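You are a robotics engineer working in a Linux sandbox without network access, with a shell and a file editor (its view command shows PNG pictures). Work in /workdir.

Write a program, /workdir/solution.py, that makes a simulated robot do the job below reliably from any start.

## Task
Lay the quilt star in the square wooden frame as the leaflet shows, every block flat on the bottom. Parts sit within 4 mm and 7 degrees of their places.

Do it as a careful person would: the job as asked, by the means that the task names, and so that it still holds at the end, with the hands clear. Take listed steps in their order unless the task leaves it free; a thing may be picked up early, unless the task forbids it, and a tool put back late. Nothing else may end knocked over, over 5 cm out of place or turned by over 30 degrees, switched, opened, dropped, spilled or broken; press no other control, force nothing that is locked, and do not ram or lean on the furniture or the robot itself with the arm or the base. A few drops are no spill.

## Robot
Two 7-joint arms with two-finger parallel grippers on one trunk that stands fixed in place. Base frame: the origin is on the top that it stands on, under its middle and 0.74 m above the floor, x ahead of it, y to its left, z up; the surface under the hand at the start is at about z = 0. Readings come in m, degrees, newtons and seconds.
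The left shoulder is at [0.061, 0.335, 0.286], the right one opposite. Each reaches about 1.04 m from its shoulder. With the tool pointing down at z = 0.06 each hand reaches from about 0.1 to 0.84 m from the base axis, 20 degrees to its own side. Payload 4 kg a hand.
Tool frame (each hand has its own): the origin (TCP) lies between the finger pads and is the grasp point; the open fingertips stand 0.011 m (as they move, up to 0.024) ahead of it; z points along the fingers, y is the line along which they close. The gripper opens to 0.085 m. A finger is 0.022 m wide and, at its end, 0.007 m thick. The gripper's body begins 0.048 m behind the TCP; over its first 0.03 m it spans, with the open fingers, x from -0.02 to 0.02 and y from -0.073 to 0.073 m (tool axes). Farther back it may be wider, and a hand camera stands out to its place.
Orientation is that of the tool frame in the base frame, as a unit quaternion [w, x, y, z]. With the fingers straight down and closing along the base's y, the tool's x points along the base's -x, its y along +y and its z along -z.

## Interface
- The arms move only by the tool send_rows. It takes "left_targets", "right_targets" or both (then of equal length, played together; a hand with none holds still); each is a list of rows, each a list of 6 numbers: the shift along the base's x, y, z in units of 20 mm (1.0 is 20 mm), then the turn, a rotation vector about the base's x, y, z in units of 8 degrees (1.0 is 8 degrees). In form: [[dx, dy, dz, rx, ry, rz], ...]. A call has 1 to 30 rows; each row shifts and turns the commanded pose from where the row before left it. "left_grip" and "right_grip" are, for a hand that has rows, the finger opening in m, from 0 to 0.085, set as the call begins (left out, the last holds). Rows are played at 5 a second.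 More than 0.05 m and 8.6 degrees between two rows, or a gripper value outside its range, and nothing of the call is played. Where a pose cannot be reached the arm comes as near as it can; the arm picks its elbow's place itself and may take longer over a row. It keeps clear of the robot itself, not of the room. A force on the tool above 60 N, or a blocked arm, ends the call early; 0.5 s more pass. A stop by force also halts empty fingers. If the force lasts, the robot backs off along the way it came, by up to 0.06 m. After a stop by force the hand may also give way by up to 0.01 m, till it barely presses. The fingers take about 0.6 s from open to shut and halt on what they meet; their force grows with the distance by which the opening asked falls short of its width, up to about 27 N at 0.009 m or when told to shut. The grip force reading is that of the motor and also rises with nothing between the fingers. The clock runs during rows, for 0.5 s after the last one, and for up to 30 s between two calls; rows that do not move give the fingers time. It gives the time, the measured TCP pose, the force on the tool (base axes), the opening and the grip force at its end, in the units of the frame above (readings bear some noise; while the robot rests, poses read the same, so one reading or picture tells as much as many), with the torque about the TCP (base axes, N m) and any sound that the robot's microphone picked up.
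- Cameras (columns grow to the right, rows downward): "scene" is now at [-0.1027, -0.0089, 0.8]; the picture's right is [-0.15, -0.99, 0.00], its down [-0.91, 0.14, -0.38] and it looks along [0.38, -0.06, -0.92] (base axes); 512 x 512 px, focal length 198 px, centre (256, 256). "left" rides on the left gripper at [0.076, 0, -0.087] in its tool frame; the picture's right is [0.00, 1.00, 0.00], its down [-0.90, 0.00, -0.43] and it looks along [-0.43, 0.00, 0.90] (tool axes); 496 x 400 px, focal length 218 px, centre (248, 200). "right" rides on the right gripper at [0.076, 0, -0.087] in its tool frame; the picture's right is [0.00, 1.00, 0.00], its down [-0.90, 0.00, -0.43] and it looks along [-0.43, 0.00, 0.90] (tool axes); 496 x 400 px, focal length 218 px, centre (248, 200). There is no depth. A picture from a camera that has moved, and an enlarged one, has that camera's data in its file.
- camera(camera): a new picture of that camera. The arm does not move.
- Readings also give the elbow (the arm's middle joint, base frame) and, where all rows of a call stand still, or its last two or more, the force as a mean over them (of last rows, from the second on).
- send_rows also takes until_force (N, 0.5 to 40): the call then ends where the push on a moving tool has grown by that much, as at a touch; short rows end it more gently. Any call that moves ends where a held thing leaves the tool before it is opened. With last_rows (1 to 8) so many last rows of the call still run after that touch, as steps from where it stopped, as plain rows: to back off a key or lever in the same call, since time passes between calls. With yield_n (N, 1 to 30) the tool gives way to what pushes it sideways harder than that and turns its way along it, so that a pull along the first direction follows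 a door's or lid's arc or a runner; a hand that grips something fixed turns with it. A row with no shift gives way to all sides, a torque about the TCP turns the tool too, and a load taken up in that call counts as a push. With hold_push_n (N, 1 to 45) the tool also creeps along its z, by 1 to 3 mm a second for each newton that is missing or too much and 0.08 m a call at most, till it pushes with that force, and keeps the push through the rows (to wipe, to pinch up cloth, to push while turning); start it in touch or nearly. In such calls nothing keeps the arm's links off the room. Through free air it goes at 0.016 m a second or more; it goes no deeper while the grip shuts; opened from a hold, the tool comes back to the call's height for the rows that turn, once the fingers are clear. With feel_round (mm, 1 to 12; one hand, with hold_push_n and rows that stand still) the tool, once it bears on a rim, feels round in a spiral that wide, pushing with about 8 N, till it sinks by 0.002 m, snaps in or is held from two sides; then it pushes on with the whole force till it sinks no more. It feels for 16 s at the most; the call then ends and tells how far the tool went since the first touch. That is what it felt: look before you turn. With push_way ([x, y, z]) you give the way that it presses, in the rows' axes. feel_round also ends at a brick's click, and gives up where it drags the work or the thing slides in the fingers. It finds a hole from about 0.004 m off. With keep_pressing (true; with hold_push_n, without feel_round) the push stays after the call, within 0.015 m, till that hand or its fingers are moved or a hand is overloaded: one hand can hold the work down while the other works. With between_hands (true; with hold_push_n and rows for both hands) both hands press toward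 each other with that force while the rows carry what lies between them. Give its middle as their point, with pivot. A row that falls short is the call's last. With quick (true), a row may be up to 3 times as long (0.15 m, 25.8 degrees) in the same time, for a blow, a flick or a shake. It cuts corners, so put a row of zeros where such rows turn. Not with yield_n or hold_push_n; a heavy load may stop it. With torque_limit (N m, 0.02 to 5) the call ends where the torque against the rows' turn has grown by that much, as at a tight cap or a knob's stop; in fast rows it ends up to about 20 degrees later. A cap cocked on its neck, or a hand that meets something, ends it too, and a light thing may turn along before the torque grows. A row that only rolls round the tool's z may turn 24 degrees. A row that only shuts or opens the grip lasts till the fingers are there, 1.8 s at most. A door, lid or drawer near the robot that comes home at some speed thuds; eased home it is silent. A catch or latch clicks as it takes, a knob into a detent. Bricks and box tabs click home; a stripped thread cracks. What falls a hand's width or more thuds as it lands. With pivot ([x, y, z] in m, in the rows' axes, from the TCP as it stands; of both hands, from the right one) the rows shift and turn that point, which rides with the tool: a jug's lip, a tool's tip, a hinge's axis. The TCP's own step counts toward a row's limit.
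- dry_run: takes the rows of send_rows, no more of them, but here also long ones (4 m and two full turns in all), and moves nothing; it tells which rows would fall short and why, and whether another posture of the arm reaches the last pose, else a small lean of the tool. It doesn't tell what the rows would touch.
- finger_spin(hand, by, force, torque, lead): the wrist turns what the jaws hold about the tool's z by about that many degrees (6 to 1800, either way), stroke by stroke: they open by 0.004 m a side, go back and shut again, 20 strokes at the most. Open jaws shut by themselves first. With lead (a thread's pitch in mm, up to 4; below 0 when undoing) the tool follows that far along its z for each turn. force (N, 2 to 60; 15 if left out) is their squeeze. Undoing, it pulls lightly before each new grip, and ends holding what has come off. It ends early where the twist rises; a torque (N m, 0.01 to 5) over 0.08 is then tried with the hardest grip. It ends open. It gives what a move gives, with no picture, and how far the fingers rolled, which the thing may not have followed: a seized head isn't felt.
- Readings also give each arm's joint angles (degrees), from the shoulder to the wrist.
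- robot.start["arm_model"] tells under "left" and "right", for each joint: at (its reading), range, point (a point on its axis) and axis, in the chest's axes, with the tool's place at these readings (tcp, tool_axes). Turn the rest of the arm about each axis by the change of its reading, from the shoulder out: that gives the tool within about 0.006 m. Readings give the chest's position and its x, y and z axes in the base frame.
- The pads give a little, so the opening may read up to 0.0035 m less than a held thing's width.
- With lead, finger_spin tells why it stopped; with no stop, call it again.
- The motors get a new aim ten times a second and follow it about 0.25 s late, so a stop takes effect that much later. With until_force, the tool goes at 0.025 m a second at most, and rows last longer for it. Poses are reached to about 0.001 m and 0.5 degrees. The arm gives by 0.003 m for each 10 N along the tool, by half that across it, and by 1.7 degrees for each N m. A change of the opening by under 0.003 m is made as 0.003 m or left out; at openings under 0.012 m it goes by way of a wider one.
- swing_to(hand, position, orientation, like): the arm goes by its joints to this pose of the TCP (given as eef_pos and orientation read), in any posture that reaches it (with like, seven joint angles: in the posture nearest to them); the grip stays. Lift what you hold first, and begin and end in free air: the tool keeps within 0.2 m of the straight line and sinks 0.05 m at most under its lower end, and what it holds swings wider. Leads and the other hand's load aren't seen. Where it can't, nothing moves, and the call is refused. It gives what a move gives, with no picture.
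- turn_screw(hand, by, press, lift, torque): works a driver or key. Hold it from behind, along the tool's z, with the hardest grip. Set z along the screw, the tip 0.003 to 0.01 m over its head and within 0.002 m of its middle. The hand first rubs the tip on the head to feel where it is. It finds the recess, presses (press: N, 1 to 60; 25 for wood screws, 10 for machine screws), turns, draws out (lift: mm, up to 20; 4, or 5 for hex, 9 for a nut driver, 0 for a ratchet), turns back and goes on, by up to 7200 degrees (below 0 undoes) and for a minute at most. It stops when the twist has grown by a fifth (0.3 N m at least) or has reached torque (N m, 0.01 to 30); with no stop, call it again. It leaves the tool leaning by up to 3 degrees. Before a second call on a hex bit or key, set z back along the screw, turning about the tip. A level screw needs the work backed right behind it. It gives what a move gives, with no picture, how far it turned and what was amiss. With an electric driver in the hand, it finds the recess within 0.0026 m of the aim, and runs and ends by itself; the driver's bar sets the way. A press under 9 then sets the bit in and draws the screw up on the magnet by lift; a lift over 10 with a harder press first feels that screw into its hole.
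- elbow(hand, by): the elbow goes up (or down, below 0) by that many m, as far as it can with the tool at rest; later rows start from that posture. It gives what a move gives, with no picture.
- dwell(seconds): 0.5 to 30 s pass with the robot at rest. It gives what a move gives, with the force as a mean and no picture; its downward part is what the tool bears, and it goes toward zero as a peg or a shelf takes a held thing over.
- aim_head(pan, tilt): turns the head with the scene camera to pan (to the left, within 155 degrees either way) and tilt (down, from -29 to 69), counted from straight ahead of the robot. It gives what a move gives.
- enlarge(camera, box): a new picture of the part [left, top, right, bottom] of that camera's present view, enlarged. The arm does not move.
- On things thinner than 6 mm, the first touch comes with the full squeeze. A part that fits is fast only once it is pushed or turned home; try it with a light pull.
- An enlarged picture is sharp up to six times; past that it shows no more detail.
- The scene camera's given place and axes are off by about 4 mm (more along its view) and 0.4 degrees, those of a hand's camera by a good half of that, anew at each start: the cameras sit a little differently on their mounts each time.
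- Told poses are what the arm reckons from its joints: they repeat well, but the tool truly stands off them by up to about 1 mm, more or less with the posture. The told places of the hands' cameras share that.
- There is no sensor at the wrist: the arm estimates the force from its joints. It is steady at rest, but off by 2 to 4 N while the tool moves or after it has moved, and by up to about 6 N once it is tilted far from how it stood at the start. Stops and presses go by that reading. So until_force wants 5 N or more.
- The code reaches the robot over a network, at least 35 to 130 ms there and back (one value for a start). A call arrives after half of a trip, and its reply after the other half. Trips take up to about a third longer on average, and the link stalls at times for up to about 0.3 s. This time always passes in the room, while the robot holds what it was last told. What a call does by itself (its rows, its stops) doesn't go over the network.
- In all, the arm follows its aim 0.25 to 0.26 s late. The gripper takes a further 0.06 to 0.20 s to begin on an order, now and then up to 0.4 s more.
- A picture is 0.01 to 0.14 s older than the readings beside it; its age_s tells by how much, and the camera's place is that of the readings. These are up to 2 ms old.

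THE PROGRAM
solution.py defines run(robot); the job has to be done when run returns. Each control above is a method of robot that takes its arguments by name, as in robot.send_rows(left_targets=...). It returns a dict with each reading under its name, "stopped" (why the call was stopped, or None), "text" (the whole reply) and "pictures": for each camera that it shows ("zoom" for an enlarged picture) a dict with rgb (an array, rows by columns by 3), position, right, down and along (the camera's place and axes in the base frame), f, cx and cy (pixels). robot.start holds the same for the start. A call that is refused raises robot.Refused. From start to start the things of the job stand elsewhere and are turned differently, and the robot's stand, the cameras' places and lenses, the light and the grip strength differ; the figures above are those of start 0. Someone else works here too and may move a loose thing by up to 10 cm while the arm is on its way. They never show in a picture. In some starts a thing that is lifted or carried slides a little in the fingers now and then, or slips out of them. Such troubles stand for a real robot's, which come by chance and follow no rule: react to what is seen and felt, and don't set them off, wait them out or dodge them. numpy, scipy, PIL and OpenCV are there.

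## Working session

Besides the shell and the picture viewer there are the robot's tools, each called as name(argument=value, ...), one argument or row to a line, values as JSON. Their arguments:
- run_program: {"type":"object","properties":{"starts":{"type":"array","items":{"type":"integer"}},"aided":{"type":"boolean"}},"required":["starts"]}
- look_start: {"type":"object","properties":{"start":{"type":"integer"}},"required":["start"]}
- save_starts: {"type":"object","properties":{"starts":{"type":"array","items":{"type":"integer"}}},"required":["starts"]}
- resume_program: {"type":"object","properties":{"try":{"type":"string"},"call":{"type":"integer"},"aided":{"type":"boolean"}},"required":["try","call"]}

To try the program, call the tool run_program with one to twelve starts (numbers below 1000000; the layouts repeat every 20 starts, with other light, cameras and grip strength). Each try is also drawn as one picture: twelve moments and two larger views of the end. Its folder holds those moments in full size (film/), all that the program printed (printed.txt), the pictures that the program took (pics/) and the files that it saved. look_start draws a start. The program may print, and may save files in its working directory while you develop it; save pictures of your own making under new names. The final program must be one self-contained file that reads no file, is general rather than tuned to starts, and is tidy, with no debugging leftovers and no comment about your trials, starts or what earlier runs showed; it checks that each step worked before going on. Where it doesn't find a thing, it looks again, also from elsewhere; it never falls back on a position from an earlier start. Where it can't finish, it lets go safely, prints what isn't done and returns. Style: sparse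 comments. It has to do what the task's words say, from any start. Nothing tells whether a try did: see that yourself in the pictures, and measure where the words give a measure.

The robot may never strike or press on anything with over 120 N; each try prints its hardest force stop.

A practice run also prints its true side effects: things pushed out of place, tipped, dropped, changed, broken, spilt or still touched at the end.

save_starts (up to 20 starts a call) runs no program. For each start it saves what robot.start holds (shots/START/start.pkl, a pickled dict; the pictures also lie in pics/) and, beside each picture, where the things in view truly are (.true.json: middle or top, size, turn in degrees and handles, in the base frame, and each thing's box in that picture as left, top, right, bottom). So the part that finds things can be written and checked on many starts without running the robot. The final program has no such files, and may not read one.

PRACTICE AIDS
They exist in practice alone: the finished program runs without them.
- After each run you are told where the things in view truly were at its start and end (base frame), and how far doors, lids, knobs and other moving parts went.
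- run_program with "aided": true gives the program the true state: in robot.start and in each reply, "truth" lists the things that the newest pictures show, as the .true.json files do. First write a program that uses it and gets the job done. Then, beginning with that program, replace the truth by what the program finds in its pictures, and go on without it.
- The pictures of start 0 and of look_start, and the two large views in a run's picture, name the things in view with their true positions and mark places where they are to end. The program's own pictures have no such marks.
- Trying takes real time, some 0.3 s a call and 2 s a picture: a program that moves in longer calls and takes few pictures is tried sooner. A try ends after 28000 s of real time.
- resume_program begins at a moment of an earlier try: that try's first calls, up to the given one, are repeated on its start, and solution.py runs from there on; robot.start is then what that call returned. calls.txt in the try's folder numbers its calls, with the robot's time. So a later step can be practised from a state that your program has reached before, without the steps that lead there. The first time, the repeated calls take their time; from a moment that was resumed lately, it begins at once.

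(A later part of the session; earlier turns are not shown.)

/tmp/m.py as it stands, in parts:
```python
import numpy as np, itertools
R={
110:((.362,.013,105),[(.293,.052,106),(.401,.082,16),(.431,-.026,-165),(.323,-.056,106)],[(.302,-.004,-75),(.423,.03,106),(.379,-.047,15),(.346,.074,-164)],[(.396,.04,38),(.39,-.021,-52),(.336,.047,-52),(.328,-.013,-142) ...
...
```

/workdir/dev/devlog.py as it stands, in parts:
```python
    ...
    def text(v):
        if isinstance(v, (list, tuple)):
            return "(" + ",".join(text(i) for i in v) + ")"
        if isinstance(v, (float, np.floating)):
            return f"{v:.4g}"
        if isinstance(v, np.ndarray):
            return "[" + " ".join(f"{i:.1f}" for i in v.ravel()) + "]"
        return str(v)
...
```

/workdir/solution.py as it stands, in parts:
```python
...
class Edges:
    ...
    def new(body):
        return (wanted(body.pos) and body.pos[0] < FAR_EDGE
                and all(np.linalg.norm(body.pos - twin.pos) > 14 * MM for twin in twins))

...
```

View /tmp/m.png

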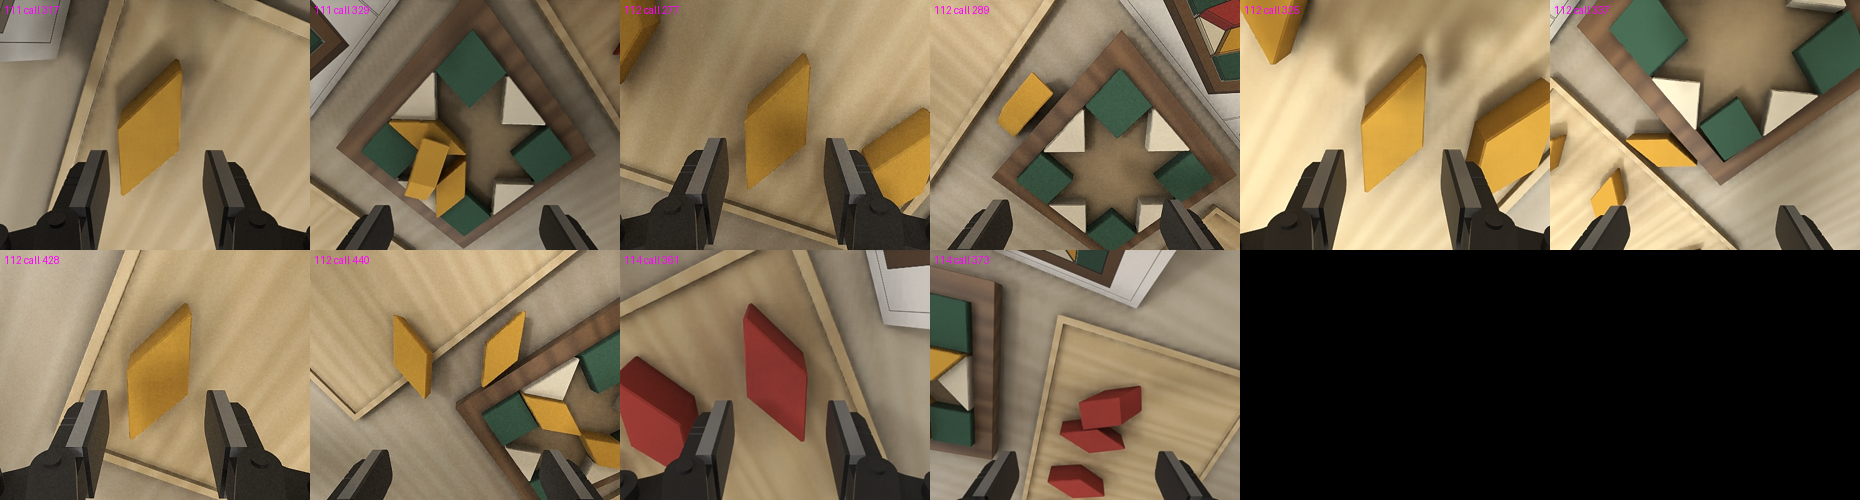

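run_program(
  starts=[200,201,202,203,204,205,206,207,208,209],
)

```text
start 200: the program ran to its end; ended at 691 s after 507 calls; force stops 0; side effects: none; picture: runs/021_start200/film.png
truly, at the start (base frame, m): square wooden frame middle [0.336, -0.088, 0.011], turned 111.0 degrees; square block middle [0.211, 0.266, 0.015], turned -88.0 degrees; square block middle [0.287, 0.266, 0.015], turned -93.0 degrees; square block middle [0.363, 0.266, 0.015], turned -89.0 degrees; square block middle [0.44, 0.252, 0.015], turned -145.0 degrees; triangle block middle [0.199, -0.424, 0.015], turned -89.0 degrees; triangle block middle [0.27, -0.44, 0.015], turned 89.0 degrees; triangle block middle [0.351, -0.428, 0.015], turned -90.0 degrees; triangle block middle [0.427, -0.43, 0.015], turned -93.0 degrees; yellow diamond block middle [0.079, 0.08, 0.013], turned 68.0 degrees; yellow diamond block middle [0.281, 0.133, 0.019], turned 93.0 degrees; yellow diamond block middle [0.366, 0.139, 0.019], turned -101.0 degrees; yellow diamond block middle [0.439, 0.153, 0.019], turned -92.0 degrees; red diamond block middle [0.202, -0.307, 0.023], turned -89.0 degrees; red diamond block middle [0.283, -0.331, 0.023], turned -113.0 degrees; red diamond block middle [0.354, -0.311, 0.023], turned -90.0 degrees
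truly, at the end (base frame, m): square wooden frame middle [0.336, -0.088, 0.011], turned 111.0 degrees; square block middle [0.304, -0.161, 0.023], turned -159.0 degrees; square block middle [0.264, -0.056, 0.023], turned -159.0 degrees; square block middle [0.369, -0.017, 0.023], turned -69.0 degrees; square block middle [0.409, -0.121, 0.023], turned 111.0 degrees; triangle block middle [0.278, -0.111, 0.023], turned -69.0 degrees; triangle block middle [0.315, -0.03, 0.023], turned -159.0 degrees; triangle block middle [0.359, -0.147, 0.023], turned 21.0 degrees; triangle block middle [0.395, -0.066, 0.023], turned 111.0 degrees; yellow diamond block middle [0.305, -0.118, 0.027], turned 44.0 degrees; yellow diamond block middle [0.307, -0.056, 0.027], turned 133.0 degrees; yellow diamond block middle [0.368, -0.059, 0.027], turned -137.0 degrees; yellow diamond block middle [0.366, -0.12, 0.027], turned -47.0 degrees; red diamond block middle [0.335, -0.131, 0.031], turned -91.0 degrees; red diamond block middle [0.294, -0.087, 0.031], turned -2.0 degrees; red diamond block middle [0.338, -0.046, 0.031], turned -92.0 degrees
The star is laid.

start 201: the program ran to its end; ended at 761 s after 522 calls; force stops 0; side effects: none; picture: runs/021_start201/film.png
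truly, at the start (base frame, m): square wooden frame middle [0.302, 0.046, 0.011], turned 176.0 degrees; square block middle [0.174, 0.296, 0.009], turned -133.0 degrees; square block middle [0.337, 0.366, 0.015], turned -93.0 degrees; square block middle [0.413, 0.366, 0.015], turned -89.0 degrees; square block middle [0.489, 0.366, 0.015], turned -92.0 degrees; triangle block middle [0.239, -0.303, 0.015], turned 139.0 degrees; triangle block middle [0.331, -0.319, 0.015], turned -40.0 degrees; triangle block middle [0.398, -0.324, 0.015], turned -86.0 degrees; triangle block middle [0.474, -0.32, 0.015], turned -89.0 degrees; yellow diamond block middle [0.172, 0.22, 0.013], turned -165.0 degrees; yellow diamond block middle [0.337, 0.253, 0.019], turned -93.0 degrees; yellow diamond block middle [0.413, 0.253, 0.019], turned -89.0 degrees; yellow diamond block middle [0.499, 0.214, 0.019], turned -56.0 degrees; red diamond block middle [0.24, -0.216, 0.023], turned -85.0 degrees; red diamond block middle [0.316, -0.212, 0.023], turned -90.0 degrees; red diamond block middle [0.405, -0.2, 0.023], turned 80.0 degrees
truly, at the end (base frame, m): square wooden frame middle [0.301, 0.046, 0.011], turned 176.0 degrees; square block middle [0.354, -0.013, 0.023], turned 176.0 degrees; square block middle [0.242, -0.006, 0.023], turned 176.0 degrees; square block middle [0.249, 0.106, 0.023], turned 176.0 degrees; square block middle [0.361, 0.098, 0.023], turned 86.0 degrees; triangle block middle [0.305, 0.109, 0.023], turned 176.0 degrees; triangle block middle [0.297, -0.017, 0.023], turned -4.0 degrees; triangle block middle [0.364, 0.043, 0.023], turned 86.0 degrees; triangle block middle [0.239, 0.05, 0.023], turned -94.0 degrees; yellow diamond block middle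 [0.342, 0.06, 0.027], turned -161.0 degrees; yellow diamond block middle [0.26, 0.032, 0.027], turned -161.0 degrees; yellow diamond block middle [0.287, 0.087, 0.027], turned -71.0 degrees; yellow diamond block middle [0.315, 0.004, 0.027], turned -71.0 degrees; red diamond block middle [0.341, 0.027, 0.031], turned -25.0 degrees; red diamond block middle [0.283, 0.008, 0.031], turned -116.0 degrees; red diamond block middle [0.263, 0.065, 0.031], turned 154.0 degrees
The star is laid.

start 202: the program ran to its end; ended at 800 s after 525 calls; force stops 0; side effects: none; picture: runs/021_start202/film.png
truly, at the start (base frame, m): square wooden frame middle [0.328, -0.173, 0.011], turned -175.0 degrees; square block middle [0.18, 0.019, 0.009], turned 70.0 degrees; square block middle [0.316, 0.142, 0.015], turned 28.0 degrees; square block middle [0.392, 0.18, 0.015], turned 92.0 degrees; square block middle [0.489, 0.166, 0.015], turned -92.0 degrees; triangle block middle [0.238, -0.515, 0.015], turned -85.0 degrees; triangle block middle [0.314, -0.511, 0.015], turned -90.0 degrees; triangle block middle [0.369, -0.52, 0.015], turned -92.0 degrees; triangle block middle [0.466, -0.526, 0.015], turned 40.0 degrees; yellow diamond block middle [0.116, 0.182, 0.013], turned -61.0 degrees; yellow diamond block middle [0.315, 0.034, 0.019], turned 120.0 degrees; yellow diamond block middle [0.413, 0.053, 0.019], turned -89.0 degrees; yellow diamond block middle [0.489, 0.053, 0.019], turned -92.0 degrees; red diamond block middle [0.231, -0.398, 0.023], turned -85.0 degrees; red diamond block middle [0.307, -0.394, 0.023], turned -90.0 degrees; red diamond block middle [0.383, -0.434, 0.023], turned 99.0 degrees
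truly, at the end (base frame, m): square wooden frame middle [0.327, -0.172, 0.011], turned -175.0 degrees; square block middle [0.277, -0.233, 0.023], turned 95.0 degrees; square block middle [0.267, -0.121, 0.023], turned -85.0 degrees; square block middle [0.379, -0.112, 0.023], turned 95.0 degrees; square block middle [0.388, -0.223, 0.023], turned -85.0 degrees; triangle block middle [0.265, -0.179, 0.023], turned -85.0 degrees; triangle block middle [0.334, -0.235, 0.023], turned 5.0 degrees; triangle block middle [0.39, -0.167, 0.023], turned 95.0 degrees; triangle block middle [0.321, -0.11, 0.023], turned -175.0 degrees; yellow diamond block middle [0.367, -0.153, 0.027], turned -152.0 degrees; yellow diamond block middle [0.307, -0.134, 0.027], turned 118.0 degrees; yellow diamond block middle [0.348, -0.211, 0.027], turned 118.0 degrees; yellow diamond block middle [0.289, -0.193, 0.027], turned -152.0 degrees; red diamond block middle [0.315, -0.215, 0.031], turned -108.0 degrees; red diamond block middle [0.287, -0.16, 0.031], turned -18.0 degrees; red diamond block middle [0.34, -0.13, 0.031], turned -107.0 degrees
The star is laid.

start 203: the program ran to its end; ended at 612 s after 491 calls; force stops 0; side effects: none; picture: runs/021_start203/film.png
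truly, at the start (base frame, m): square wooden frame middle [0.418, -0.064, 0.011], turned 93.0 degrees; square block middle [0.172, 0.2, 0.009], turned 130.0 degrees; square block middle [0.255, 0.287, 0.015], turned 105.0 degrees; square block middle [0.413, 0.266, 0.015], turned -89.0 degrees; square block middle [0.489, 0.266, 0.015], turned -92.0 degrees; triangle block middle [0.225, -0.42, 0.015], turned 135.0 degrees; triangle block middle [0.331, -0.369, 0.015], turned -1.0 degrees; triangle block middle [0.396, -0.414, 0.015], turned -95.0 degrees; triangle block middle [0.471, -0.422, 0.015], turned -98.0 degrees; yellow diamond block middle [0.12, 0.084, 0.013], turned -113.0 degrees; yellow diamond block middle [0.337, 0.153, 0.019], turned -93.0 degrees; yellow diamond block middle [0.413, 0.153, 0.019], turned -89.0 degrees; yellow diamond block middle [0.489, 0.153, 0.019], turned -92.0 degrees; red diamond block middle [0.257, -0.282, 0.023], turned -94.0 degrees; red diamond block middle [0.333, -0.29, 0.023], turned -99.0 degrees; red diamond block middle [0.408, -0.297, 0.023], turned -95.0 degrees
truly, at the end (base frame, m): square wooden frame middle [0.418, -0.064, 0.011], turned 93.0 degrees; square block middle [0.359, -0.01, 0.023], turned -177.0 degrees; square block middle [0.364, -0.122, 0.023], turned 93.0 degrees; square block middle [0.471, -0.005, 0.023], turned -177.0 degrees; square block middle [0.476, -0.117, 0.023], turned -87.0 degrees; triangle block middle [0.415, -0.001, 0.023], turned -177.0 degrees; triangle block middle [0.481, -0.061, 0.023], turned 93.0 degrees; triangle block middle [0.421, -0.127, 0.023], turned 3.0 degrees; triangle block middle [0.355, -0.066, 0.023], turned -87.0 degrees; yellow diamond block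 middle [0.457, -0.044, 0.027], turned -155.0 degrees; yellow diamond block middle [0.378, -0.082, 0.027], turned -155.0 degrees; yellow diamond block middle [0.436, -0.104, 0.027], turned -65.0 degrees; yellow diamond block middle [0.4, -0.024, 0.027], turned -64.0 degrees; red diamond block middle [0.378, -0.05, 0.031], turned -19.0 degrees; red diamond block middle [0.404, -0.104, 0.031], turned -110.0 degrees; red diamond block middle [0.433, -0.023, 0.031], turned -110.0 degrees
The star is laid.

start 204: the program ran to its end; ended at 608 s after 495 calls; force stops 0; side effects: none; picture: runs/021_start204/film.png
truly, at the start (base frame, m): square wooden frame middle [0.378, 0.016, 0.011], turned 2.0 degrees; square block middle [0.194, 0.255, 0.009], turned -90.0 degrees; square block middle [0.337, 0.366, 0.015], turned -93.0 degrees; square block middle [0.409, 0.349, 0.015], turned -18.0 degrees; square block middle [0.497, 0.377, 0.015], turned 81.0 degrees; triangle block middle [0.21, -0.283, 0.015], turned 29.0 degrees; triangle block middle [0.291, -0.323, 0.015], turned -106.0 degrees; triangle block middle [0.348, -0.355, 0.015], turned -76.0 degrees; triangle block middle [0.446, -0.324, 0.015], turned -31.0 degrees; yellow diamond block middle [0.168, 0.339, 0.013], turned 82.0 degrees; yellow diamond block middle [0.308, 0.204, 0.019], turned -30.0 degrees; yellow diamond block middle [0.41, 0.22, 0.019], turned 52.0 degrees; yellow diamond block middle [0.504, 0.262, 0.019], turned 87.0 degrees; red diamond block middle [0.242, -0.192, 0.023], turned -101.0 degrees; red diamond block middle [0.316, -0.222, 0.023], turned 56.0 degrees; red diamond block middle [0.391, -0.225, 0.023], turned -102.0 degrees
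truly, at the end (base frame, m): square wooden frame middle [0.378, 0.016, 0.011], turned 2.0 degrees; square block middle [0.32, 0.07, 0.023], turned -178.0 degrees; square block middle [0.436, -0.037, 0.023], turned -178.0 degrees; square block middle [0.431, 0.075, 0.023], turned 2.0 degrees; square block middle [0.324, -0.042, 0.023], turned -88.0 degrees; triangle block middle [0.375, 0.079, 0.023], turned -178.0 degrees; triangle block middle [0.315, 0.014, 0.023], turned -87.0 degrees; triangle block middle [0.441, 0.019, 0.023], turned 93.0 degrees; triangle block middle [0.38, -0.047, 0.023], turned 3.0 degrees; yellow diamond block middle [0.418, 0.035, 0.027], turned 25.0 degrees; yellow diamond block middle [0.36, 0.055, 0.027], turned -65.0 degrees; yellow diamond block middle [0.339, -0.002, 0.027], turned 25.0 degrees; yellow diamond block middle [0.396, -0.024, 0.027], turned 115.0 degrees; red diamond block middle [0.419, 0.001, 0.031], turned -20.0 degrees; red diamond block middle [0.338, 0.031, 0.031], turned -20.0 degrees; red diamond block middle [0.392, 0.056, 0.031], turned -111.0 degrees
The star is laid.

start 205: the program ran to its end; ended at 639 s after 487 calls; force stops 0; side effects: none; picture: runs/021_start205/film.png
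truly, at the start (base frame, m): square wooden frame middle [0.345, 0.028, 0.011], turned 165.0 degrees; square block middle [0.261, 0.366, 0.015], turned -88.0 degrees; square block middle [0.337, 0.366, 0.015], turned -93.0 degrees; square block middle [0.413, 0.366, 0.015], turned -89.0 degrees; square block middle [0.489, 0.366, 0.015], turned -92.0 degrees; triangle block middle [0.232, -0.313, 0.015], turned -92.0 degrees; triangle block middle [0.308, -0.318, 0.015], turned -97.0 degrees; triangle block middle [0.383, -0.296, 0.015], turned -138.0 degrees; triangle block middle [0.46, -0.327, 0.015], turned -96.0 degrees; yellow diamond block middle [0.169, 0.245, 0.013], turned 103.0 degrees; yellow diamond block middle [0.337, 0.253, 0.019], turned -93.0 degrees; yellow diamond block middle [0.413, 0.253, 0.019], turned -89.0 degrees; yellow diamond block middle [0.489, 0.253, 0.019], turned -92.0 degrees; red diamond block middle [0.24, -0.196, 0.023], turned -92.0 degrees; red diamond block middle [0.316, -0.201, 0.023], turned -97.0 degrees; red diamond block middle [0.392, -0.205, 0.023], turned -93.0 degrees
truly, at the end (base frame, m): square wooden frame middle [0.345, 0.029, 0.011], turned 164.0 degrees; square block middle [0.384, -0.04, 0.023], turned -106.0 degrees; square block middle [0.276, -0.01, 0.023], turned 164.0 degrees; square block middle [0.307, 0.098, 0.023], turned 164.0 degrees; square block middle [0.415, 0.068, 0.023], turned 74.0 degrees; triangle block middle [0.285, 0.046, 0.023], turned -106.0 degrees; triangle block middle [0.329, -0.032, 0.023], turned -15.0 degrees; triangle block middle [0.363, 0.089, 0.023], turned 164.0 degrees; triangle block middle [0.406, 0.012, 0.023], turned 74.0 degrees; yellow diamond block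 middle [0.303, 0.024, 0.027], turned 7.0 degrees; yellow diamond block middle [0.389, 0.034, 0.027], turned 7.0 degrees; yellow diamond block middle [0.341, 0.071, 0.027], turned -83.0 degrees; yellow diamond block middle [0.351, -0.015, 0.027], turned -83.0 degrees; red diamond block middle [0.38, 0.001, 0.031], turned -38.0 degrees; red diamond block middle [0.319, -0.005, 0.031], turned -128.0 degrees; red diamond block middle [0.313, 0.056, 0.031], turned -38.0 degrees
The star is laid.

start 206: the program ran to its end; ended at 919 s after 644 calls; force stops 0; side effects: none; picture: runs/021_start206/film.png
truly, at the start (base frame, m): square wooden frame middle [0.391, 0.021, 0.011], turned 163.0 degrees; square block middle [0.261, 0.366, 0.015], turned -88.0 degrees; square block middle [0.332, 0.34, 0.015], turned 146.0 degrees; square block middle [0.413, 0.366, 0.015], turned -89.0 degrees; square block middle [0.489, 0.378, 0.015], turned -46.0 degrees; triangle block middle [0.218, -0.37, 0.015], turned -94.0 degrees; triangle block middle [0.291, -0.335, 0.015], turned 74.0 degrees; triangle block middle [0.368, -0.33, 0.015], turned 148.0 degrees; triangle block middle [0.463, -0.357, 0.015], turned -94.0 degrees; yellow diamond block middle [0.175, 0.336, 0.013], turned -56.0 degrees; yellow diamond block middle [0.348, 0.228, 0.019], turned 100.0 degrees; yellow diamond block middle [0.413, 0.253, 0.019], turned -89.0 degrees; yellow diamond block middle [0.489, 0.253, 0.019], turned -92.0 degrees; red diamond block middle [0.238, -0.234, 0.023], turned -90.0 degrees; red diamond block middle [0.324, -0.21, 0.023], turned 122.0 degrees; red diamond block middle [0.39, -0.238, 0.023], turned -91.0 degrees
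truly, at the end (base frame, m): square wooden frame middle [0.391, 0.021, 0.011], turned 163.0 degrees; square block middle [0.322, -0.017, 0.023], turned -107.0 degrees; square block middle [0.461, 0.059, 0.023], turned 73.0 degrees; square block middle [0.354, 0.091, 0.023], turned 163.0 degrees; square block middle [0.429, -0.049, 0.023], turned -107.0 degrees; triangle block middle [0.41, 0.081, 0.023], turned 163.0 degrees; triangle block middle [0.452, 0.003, 0.023], turned 73.0 degrees; triangle block middle [0.331, 0.039, 0.023], turned -107.0 degrees; triangle block middle [0.374, -0.039, 0.023], turned -16.0 degrees; yellow diamond block middle [0.348, 0.016, 0.027], turned -174.0 degrees; yellow diamond block middle [0.396, -0.023, 0.027], turned 96.0 degrees; yellow diamond block middle [0.387, 0.064, 0.027], turned -84.0 degrees; yellow diamond block middle [0.435, 0.026, 0.027], turned 6.0 degrees; red diamond block middle [0.365, -0.013, 0.031], turned -129.0 degrees; red diamond block middle [0.425, -0.006, 0.031], turned 141.0 degrees; red diamond block middle [0.358, 0.048, 0.031], turned -39.0 degrees
The star is laid.

start 207: the program ran to its end; ended at 736 s after 535 calls; force stops 0; side effects: none; picture: runs/021_start207/film.png
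truly, at the start (base frame, m): square wooden frame middle [0.336, -0.102, 0.011], turned -87.0 degrees; square block middle [0.124, 0.213, 0.009], turned -146.0 degrees; square block middle [0.296, 0.269, 0.015], turned 21.0 degrees; square block middle [0.363, 0.266, 0.015], turned -89.0 degrees; square block middle [0.424, 0.24, 0.015], turned -89.0 degrees; triangle block middle [0.259, -0.431, 0.015], turned -71.0 degrees; triangle block middle [0.331, -0.453, 0.015], turned -137.0 degrees; triangle block middle [0.438, -0.474, 0.015], turned -135.0 degrees; yellow diamond block middle [0.211, 0.153, 0.019], turned -88.0 degrees; yellow diamond block middle [0.287, 0.153, 0.019], turned -93.0 degrees; yellow diamond block middle [0.363, 0.153, 0.019], turned -89.0 degrees; yellow diamond block middle [0.439, 0.153, 0.019], turned -92.0 degrees; red diamond block middle [0.175, -0.38, 0.023], turned -93.0 degrees; red diamond block middle [0.251, -0.338, 0.023], turned -85.0 degrees; red diamond block middle [0.326, -0.305, 0.023], turned -2.0 degrees; red diamond block middle [0.421, -0.366, 0.023], turned 75.0 degrees
truly, at the end (base frame, m): square wooden frame middle [0.336, -0.103, 0.011], turned -88.0 degrees; square block middle [0.283, -0.161, 0.023], turned -177.0 degrees; square block middle [0.278, -0.049, 0.023], turned 92.0 degrees; square block middle [0.39, -0.044, 0.023], turned -88.0 degrees; square block middle [0.394, -0.156, 0.023], turned -178.0 degrees; triangle block middle [0.334, -0.04, 0.023], turned -177.0 degrees; triangle block middle [0.273, -0.105, 0.023], turned -87.0 degrees; triangle block middle [0.399, -0.1, 0.023], turned 92.0 degrees; triangle block middle [0.339, -0.165, 0.023], turned 3.0 degrees; yellow diamond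 block middle [0.376, -0.085, 0.027], turned -155.0 degrees; yellow diamond block middle [0.355, -0.142, 0.027], turned -65.0 degrees; yellow diamond block middle [0.318, -0.063, 0.027], turned -65.0 degrees; yellow diamond block middle [0.296, -0.122, 0.027], turned -155.0 degrees; red diamond block middle [0.377, -0.118, 0.031], turned -20.0 degrees; red diamond block middle [0.351, -0.063, 0.031], turned -110.0 degrees; red diamond block middle [0.296, -0.088, 0.031], turned -20.0 degrees
The star is laid.

start 208: the program ran to its end; ended at 590 s after 470 calls; force stops 0; side effects: none; picture: runs/021_start208/film.png
truly, at the start (base frame, m): square wooden frame middle [0.414, -0.022, 0.011], turned -88.0 degrees; square block middle [0.261, 0.316, 0.015], turned -88.0 degrees; square block middle [0.337, 0.316, 0.015], turned -93.0 degrees; square block middle [0.413, 0.316, 0.015], turned -89.0 degrees; square block middle [0.489, 0.316, 0.015], turned -92.0 degrees; triangle block middle [0.242, -0.337, 0.015], turned 75.0 degrees; triangle block middle [0.319, -0.37, 0.015], turned -106.0 degrees; triangle block middle [0.39, -0.389, 0.015], turned -179.0 degrees; triangle block middle [0.471, -0.348, 0.015], turned -91.0 degrees; yellow diamond block middle [0.173, 0.197, 0.013], turned 13.0 degrees; yellow diamond block middle [0.315, 0.193, 0.019], turned 87.0 degrees; yellow diamond block middle [0.382, 0.165, 0.019], turned -118.0 degrees; yellow diamond block middle [0.489, 0.203, 0.019], turned -92.0 degrees; red diamond block middle [0.24, -0.237, 0.023], turned -87.0 degrees; red diamond block middle [0.368, -0.211, 0.023], turned -26.0 degrees; red diamond block middle [0.4, -0.314, 0.023], turned 60.0 degrees
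truly, at the end (base frame, m): square wooden frame middle [0.414, -0.022, 0.011], turned -88.0 degrees; square block middle [0.36, -0.079, 0.023], turned -179.0 degrees; square block middle [0.357, 0.033, 0.023], turned -178.0 degrees; square block middle [0.469, 0.036, 0.023], turned -178.0 degrees; square block middle [0.472, -0.076, 0.023], turned -88.0 degrees; triangle block middle [0.412, 0.041, 0.023], turned -178.0 degrees; triangle block middle [0.477, -0.019, 0.023], turned 92.0 degrees; triangle block middle [0.351, -0.023, 0.023], turned -88.0 degrees; triangle block middle [0.416, -0.085, 0.023], turned 2.0 degrees; yellow diamond block middle [0.455, -0.003, 0.027], turned 24.0 degrees; yellow diamond block middle [0.397, 0.018, 0.027], turned 114.0 degrees; yellow diamond block middle [0.375, -0.039, 0.027], turned -156.0 degrees; yellow diamond block middle [0.432, -0.062, 0.027], turned -66.0 degrees; red diamond block middle [0.375, -0.006, 0.031], turned -21.0 degrees; red diamond block middle [0.454, -0.036, 0.031], turned -20.0 degrees; red diamond block middle [0.43, 0.019, 0.031], turned 69.0 degrees
The star is laid.

start 209: the program ran to its end; ended at 735 s after 559 calls; force stops 0; side effects: none; picture: runs/021_start209/film.png
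truly, at the start (base frame, m): square wooden frame middle [0.417, -0.052, 0.011], turned 6.0 degrees; square block middle [0.269, 0.127, 0.015], turned 28.0 degrees; square block middle [0.322, 0.252, 0.015], turned -4.0 degrees; square block middle [0.406, 0.276, 0.015], turned -88.0 degrees; square block middle [0.482, 0.278, 0.015], turned -91.0 degrees; triangle block middle [0.242, -0.422, 0.015], turned -83.0 degrees; triangle block middle [0.318, -0.415, 0.015], turned -88.0 degrees; triangle block middle [0.401, -0.435, 0.015], turned 103.0 degrees; triangle block middle [0.408, -0.366, 0.015], turned -169.0 degrees; yellow diamond block middle [0.162, 0.278, 0.013], turned -103.0 degrees; yellow diamond block middle [0.332, 0.162, 0.019], turned -92.0 degrees; yellow diamond block middle [0.408, 0.163, 0.019], turned -88.0 degrees; yellow diamond block middle [0.489, 0.137, 0.019], turned -106.0 degrees; red diamond block middle [0.232, -0.305, 0.023], turned -83.0 degrees; red diamond block middle [0.309, -0.331, 0.023], turned 178.0 degrees; red diamond block middle [0.383, -0.291, 0.023], turned -84.0 degrees
truly, at the end (base frame, m): square wooden frame middle [0.419, -0.052, 0.011], turned 6.0 degrees; square block middle [0.369, -0.114, 0.023], turned 6.0 degrees; square block middle [0.358, -0.002, 0.023], turned -84.0 degrees; square block middle [0.481, -0.102, 0.023], turned -174.0 degrees; square block middle [0.469, 0.01, 0.023], turned -84.0 degrees; triangle block middle [0.426, -0.114, 0.023], turned 6.0 degrees; triangle block middle [0.481, -0.045, 0.023], turned 96.0 degrees; triangle block middle [0.356, -0.059, 0.023], turned -84.0 degrees; triangle block middle [0.413, 0.011, 0.023], turned -174.0 degrees; yellow diamond block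 middle [0.457, -0.031, 0.027], turned -151.0 degrees; yellow diamond block middle [0.399, -0.014, 0.027], turned -61.0 degrees; yellow diamond block middle [0.44, -0.09, 0.027], turned -61.0 degrees; yellow diamond block middle [0.381, -0.073, 0.027], turned -151.0 degrees; red diamond block middle [0.379, -0.04, 0.031], turned -16.0 degrees; red diamond block middle [0.46, -0.064, 0.031], turned 164.0 degrees; red diamond block middle [0.431, -0.011, 0.031], turned -106.0 degrees
The star is laid.
```

```bash
cd /workdir && python3 dev/slips.py 'runs/021_*' && python3 - <<'E'
from PIL import Image, ImageDraw
import glob
W=400;H=324
sl=Image.open('/tmp/m.png')
sheet=Image.new('RGB',(W*5,H*2+sl.size[1]))
for i,s in enumerate(range(200,210)):
    f=sorted(glob.glob(f'runs/021_start{s}/pics/*_zoom.png'),key=lambda p:int(p.split('/')[-1].split('_')[0]))[-1]
    im=Image.open(f).convert('RGB').resize((W,H))
    ImageDraw.Draw(im).text((4,4),str(s),fill=(255,0,255))
    sheet.paste(im,((i%5)*W,(i//5)*H))
sheet.paste(sl,(0,2*H))
sheet.save('dev/ends_021.png')
s=open('/tmp/m.py').read()
R='''R={
200:((.336,-.088,111),[(.304,-.161,-159),(.264,-.056,-159),(.369,-.017,-69),(.409,-.121,111)],[(.278,-.111,-69),(.315,-.03,-159),(.359,-.147,21),(.395,-.066,111)],[(.305,-.118,44),(.307,-.056,133),(.368,-.059,-137),(.366,-.12,-47)],[(.335,-.131,-91),(.294,-.087,-2),(.338,-.046,-92)]),
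201:((.301,.046,176),[(.354,-.013,176),(.242,-.006,176),(.249,.106,176),(.361,.098,86)],[(.305,.109,176),(.297,-.017,-4),(.364,.043,86),(.239,.05,-94)],[(.342,.06,-161),(.26,.032,-161),(.287,.087,-71),(.315,.004,-71)],[(.341,.027,-25),(.283,.008,-116),(.263,.065,154)]),
202:((.327,-.172,-175),[(.277,-.233,95),(.267,-.121,-85),(.379,-.112,95),(.388,-.223,-85)],[(.265,-.179,-85),(.334,-.235,5),(.39,-.167,95),(.321,-.11,-175)],[(.367,-.153,-152),(.307,-.134,118),(.348,-.211,118),(.289,-.193,-152)],[(.315,-.215,-108),(.287,-.16,-18),(.34,-.13,-107)]),
203:((.418,-.064,93),[(.359,-.01,-177),(.364,-.122,93),(.471,-.005,-177),(.476,-.117,-87)],[(.415,-.001,-177),(.481,-.061,93),(.421,-.127,3),(.355,-.066,-87)],[(.457,-.044,-155),(.378,-.082,-155),(.436,-.104,-65),(.4,-.024,-64)],[(.378,-.05,-19),(.404,-.104,-110),(.433,-.023,-110)]),
204:((.378,.016,2),[(.32,.07,-178),(.436,-.037,-178),(.431,.075,2),(.324,-.042,-88)],[(.375,.079,-178),(.315,.014,-87),(.441,.019,93),(.38,-.047,3)],[(.418,.035,25),(.36,.055,-65),(.339,-.002,25),(.396,-.024,115)],[(.419,.001,-20),(.338,.031,-20),(.392,.056,-111)]),
205:((.345,.029,164),[(.384,-.04,-106),(.276,-.01,164),(.307,.098,164),(.415,.068,74)],[(.285,.046,-106),(.329,-.032,-15),(.363,.089,164),(.406,.012,74)],[(.303,.024,7),(.389,.034,7),(.341,.071,-83),(.351,-.015,-83)],[(.38,.001,-38),(.319,-.005,-128),(.313,.056,-38)]),
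206:((.391,.021,163),[(.322,-.017,-107),(.461,.059,73),(.354,.091,163),(.429,-.049,-107)],[(.41,.081,163),(.452,.003,73),(.331,.039,-107),(.374,-.039,-16)],[(.348,.016,-174),(.396,-.023,96),(.387,.064,-84),(.435,.026,6)],[(.365,-.013,-129),(.425,-.006,141),(.358,.048,-39)]),
207:((.336,-.103,-88),[(.283,-.161,-177),(.278,-.049,92),(.39,-.044,-88),(.394,-.156,-178)],[(.334,-.04,-177),(.273,-.105,-87),(.399,-.1,92),(.339,-.165,3)],[(.376,-.085,-155),(.355,-.142,-65),(.318,-.063,-65),(.296,-.122,-155)],[(.377,-.118,-20),(.351,-.063,-110),(.296,-.088,-20)]),
208:((.414,-.022,-88),[(.36,-.079,-179),(.357,.033,-178),(.469,.036,-178),(.472,-.076,-88)],[(.412,.041,-178),(.477,-.019,92),(.351,-.023,-88),(.416,-.085,2)],[(.455,-.003,24),(.397,.018,114),(.375,-.039,-156),(.432,-.062,-66)],[(.375,-.006,-21),(.454,-.036,-20),(.43,.019,69)]),
209:((.419,-.052,6),[(.369,-.114,6),(.358,-.002,-84),(.481,-.102,-174),(.469,.01,-84)],[(.426,-.114,6),(.481,-.045,96),(.356,-.059,-84),(.413,.011,-174)],[(.457,-.031,-151),(.399,-.014,-61),(.44,-.09,-61),(.381,-.073,-151)],[(.379,-.04,-16),(.46,-.064,164),(.431,-.011,-106)]),
}
'''
exec('import numpy as np\n'+R+s[s.index('s=.045'):])
E
cmp solution.py runs/021_start209/solution.py && echo same; grep -nE "open\(|pickle|truth|print\(" solution.py
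```

```text
runs/021_start200 slips [] lays 16 met 0
runs/021_start201 slips ['167'] lays 16 met 1
runs/021_start202 slips [] lays 16 met 0
runs/021_start203 slips [] lays 16 met 0
runs/021_start204 slips ['37'] lays 16 met 0
runs/021_start205 slips [] lays 16 met 0
runs/021_start206 slips ['128', '229'] lays 16 met 0
runs/021_start207 slips [] lays 16 met 0
runs/021_start208 slips [] lays 16 met 0
runs/021_start209 slips ['71', '480', '505'] lays 16 met 0
200 3.3 0.5
201 2.8 1.5
202 3.4 0.5
203 3.2 0.5
204 2.9 1.0
205 3.3 1.0
206 2.9 1.0
207 3.2 1.0
208 3.6 1.0
209 2.8 0.5
same
1641:                print(f"The {arm.side} arm did not get clear: {trouble}.")
1644:            print(f"Not done. Blocks not in their places: {', '.join(missing)}. Last setback: {self.setback}.")
1646:            print("The star is laid." if self.inspected else "The star is laid, but the last look at it failed.")
```

View /workdir/dev/ends_021.png

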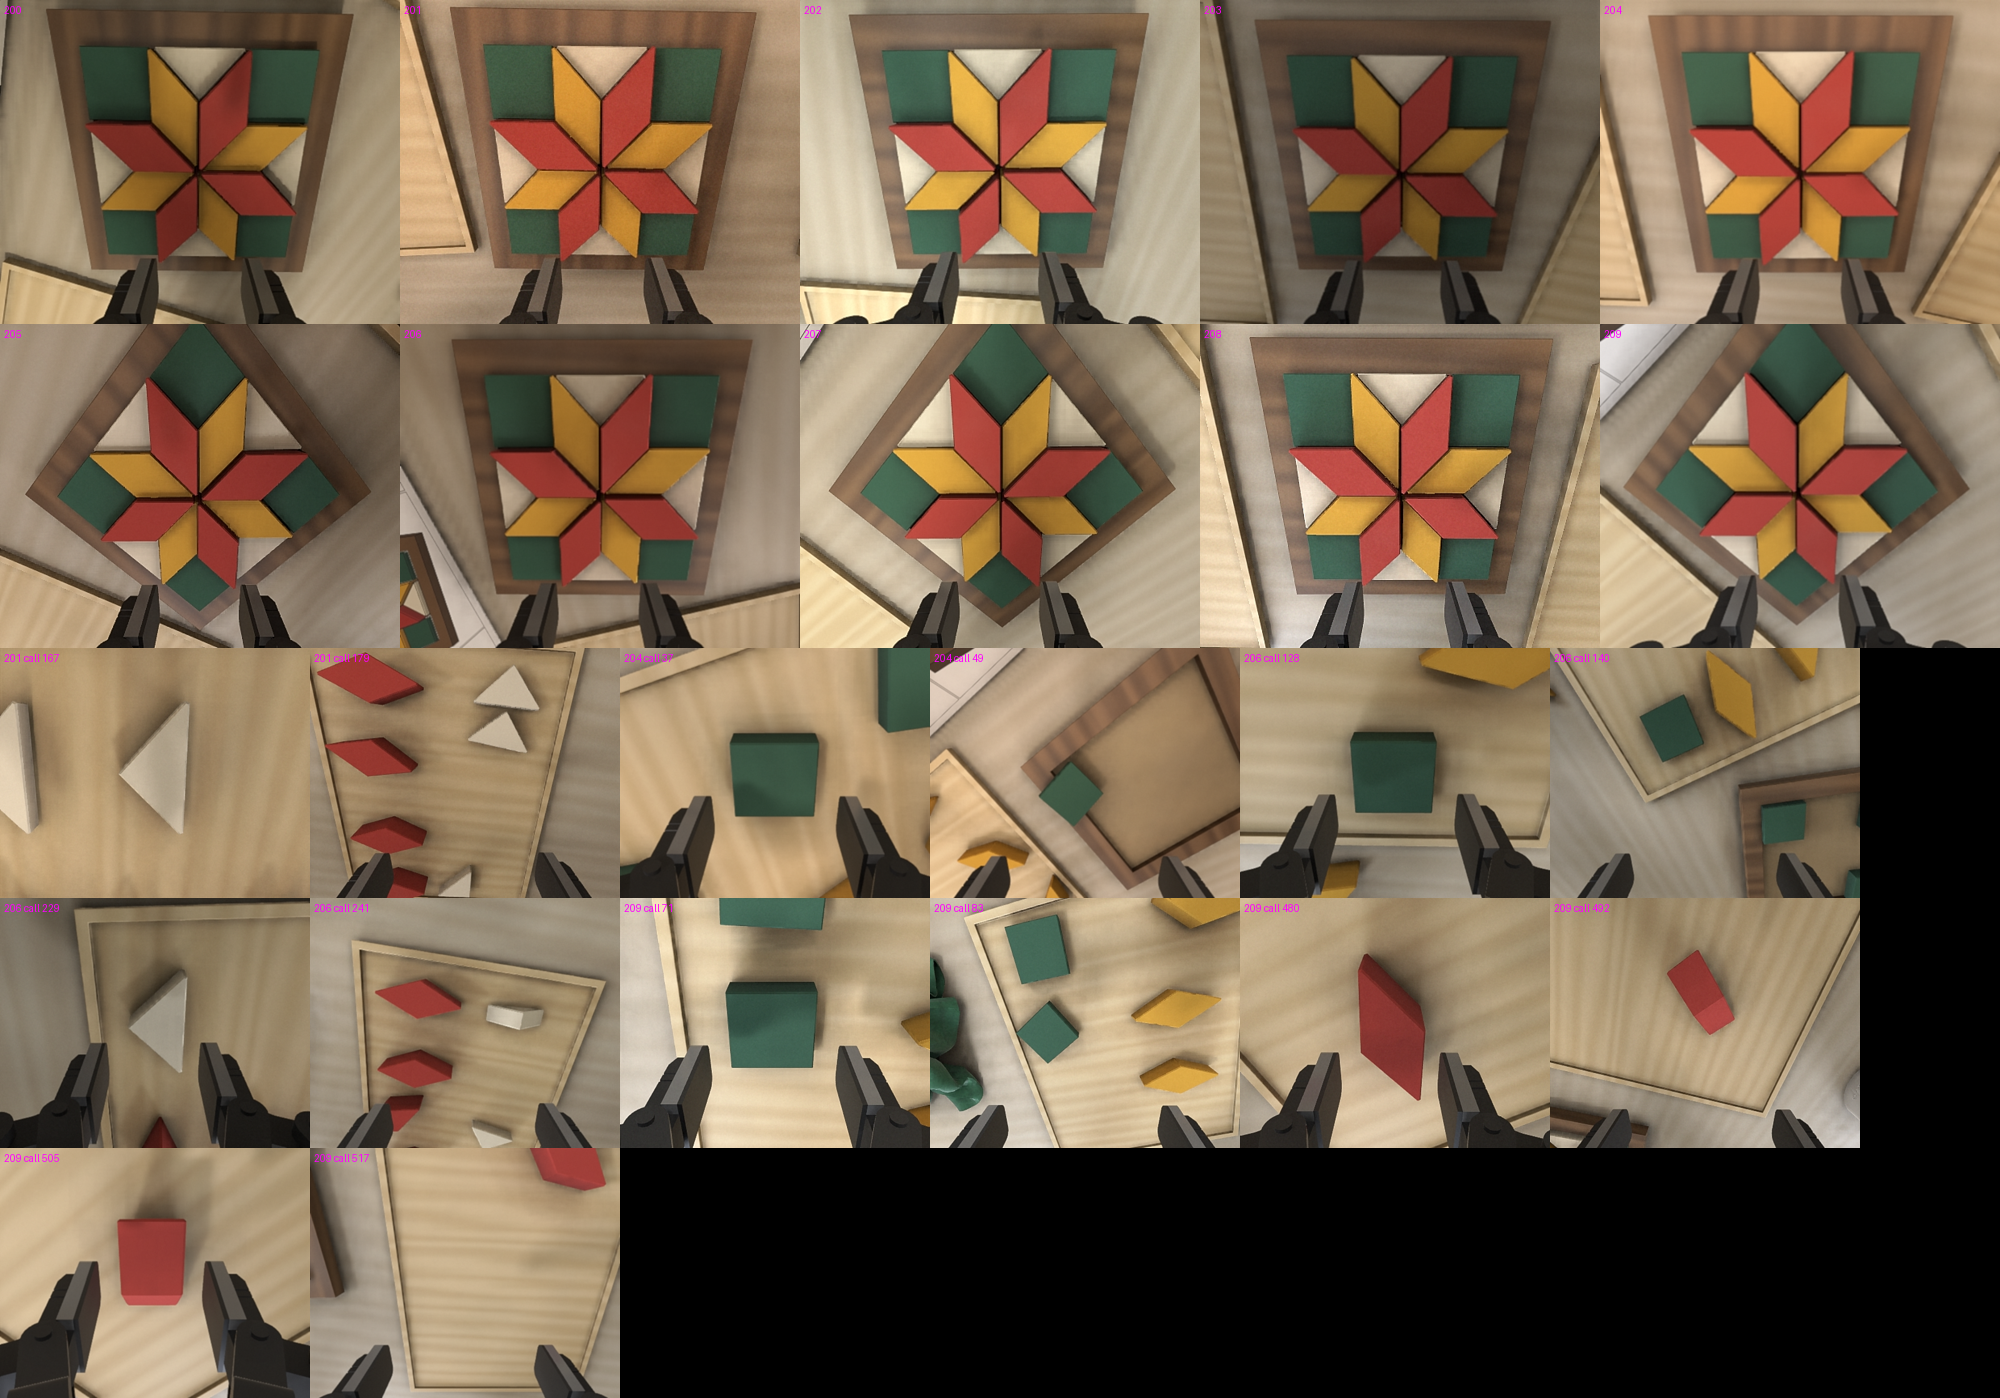

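```bash
cd /workdir && python3 - <<'E'
import glob,re,os
from PIL import Image, ImageDraw
code={'send_rows':'s','dry_run':'d','enlarge':'e','camera':'c','swing_to':'w','aim_head':'a','elbow':''}
tiles=[]
for d in ('runs/021_start201','runs/020_start113'):
    allrows=[l.split() for l in open(d+'/calls.txt') if l.strip()]
    pics=[f for f in sorted(glob.glob(d+'/pics/*.png'),key=lambda p:int(os.path.basename(p).split('_')[0])) if not os.path.basename(f).startswith('000')]
    pic=dict(zip([r[0] for r in allrows if r[3] in('enlarge','camera')],pics))
    rows=[r for r in allrows if code.get(r[3],'?')]
    s=''.join(code.get(r[3],'?') for r in rows)
    for m in re.finditer(r'dsesss(d+se){3}',s):
        print(d,[(r[0],r[1],r[3][:4]) for r in rows[m.start()-8:m.end()+4]])
        es=[i for i in range(m.start()-6,m.end()+6) if s[i]=='e'][-6:]
        for i in es:
            im=Image.open(pic[rows[i][0]]).convert('RGB').resize((310,250)); ImageDraw.Draw(im).text((4,4),d[-3:]+' call '+rows[i][0],fill=(255,0,255)); tiles.append(im)
sh=Image.new('RGB',(310*6,250*((len(tiles)+5)//6)))
for i,t in enumerate(tiles): sh.paste(t,((i%6)*310,(i//6)*250))
sh.save('/tmp/m.png')
E
```

```text
runs/021_start201 [('211', '340.7', 'enla'), ('212', '345.3', 'send'), ('213', '345.5', 'enla'), ('214', '345.6', 'enla'), ('215', '345.8', 'enla'), ('216', '357.5', 'dry_'), ('217', '360.7', 'send'), ('218', '360.9', 'enla'), ('219', '361.5', 'dry_'), ('220', '362.9', 'send'), ('221', '363.1', 'enla'), ('222', '365.7', 'send'), ('223', '367.3', 'send'), ('224', '368.8', 'send'), ('225', '368.9', 'dry_'), ('226', '370.7', 'send'), ('227', '370.9', 'enla'), ('228', '371.0', 'dry_'), ('229', '373.7', 'send'), ('230', '373.8', 'enla'), ('231', '374.0', 'dry_'), ('232', '376.6', 'send'), ('233', '376.8',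 'enla'), ('234', '396.7', 'send'), ('235', '396.9', 'enla'), ('236', '397.0', 'enla'), ('237', '397.2', 'enla')]
runs/020_start113 [('400', '559.6', 'enla'), ('401', '559.7', 'dry_'), ('402', '562.4', 'send'), ('403', '562.5', 'enla'), ('404', '567.3', 'send'), ('405', '567.4', 'enla'), ('406', '567.6', 'enla'), ('407', '567.7', 'enla'), ('408', '576.7', 'dry_'), ('409', '580.1', 'send'), ('410', '580.2', 'enla'), ('411', '581.6', 'send'), ('412', '583.4', 'send'), ('413', '584.8', 'send'), ('414', '584.9', 'dry_'), ('415', '588.1', 'send'), ('416', '588.2', 'enla'), ('417', '588.3', 'dry_'), ('418', '590.9', 'send'), ('419', '591.0', 'enla'), ('420', '591.1', 'dry_'), ('421', '593.7', 'send'), ('422', '593.9', 'enla'), ('423', '594.9', 'dry_'), ('424', '596.0', 'send'), ('425', '596.1', 'enla'), ('426', '600.3', 'send')]
```

View /tmp/m.png

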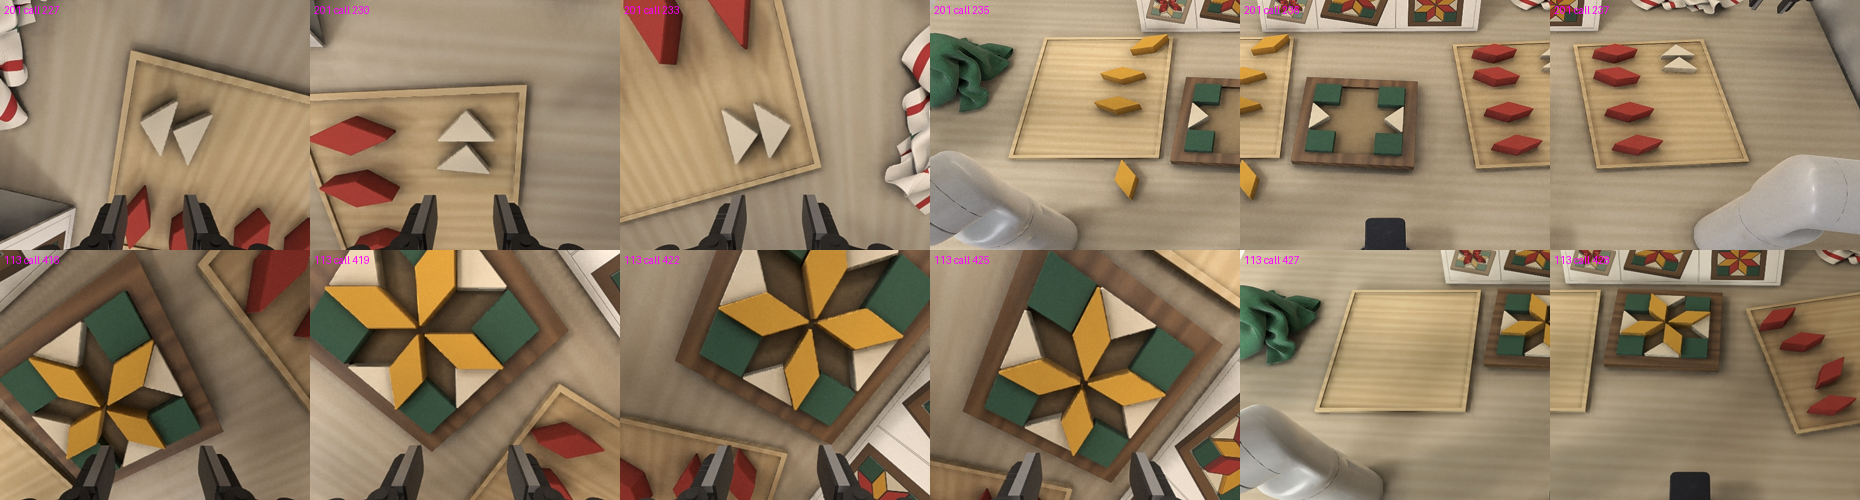

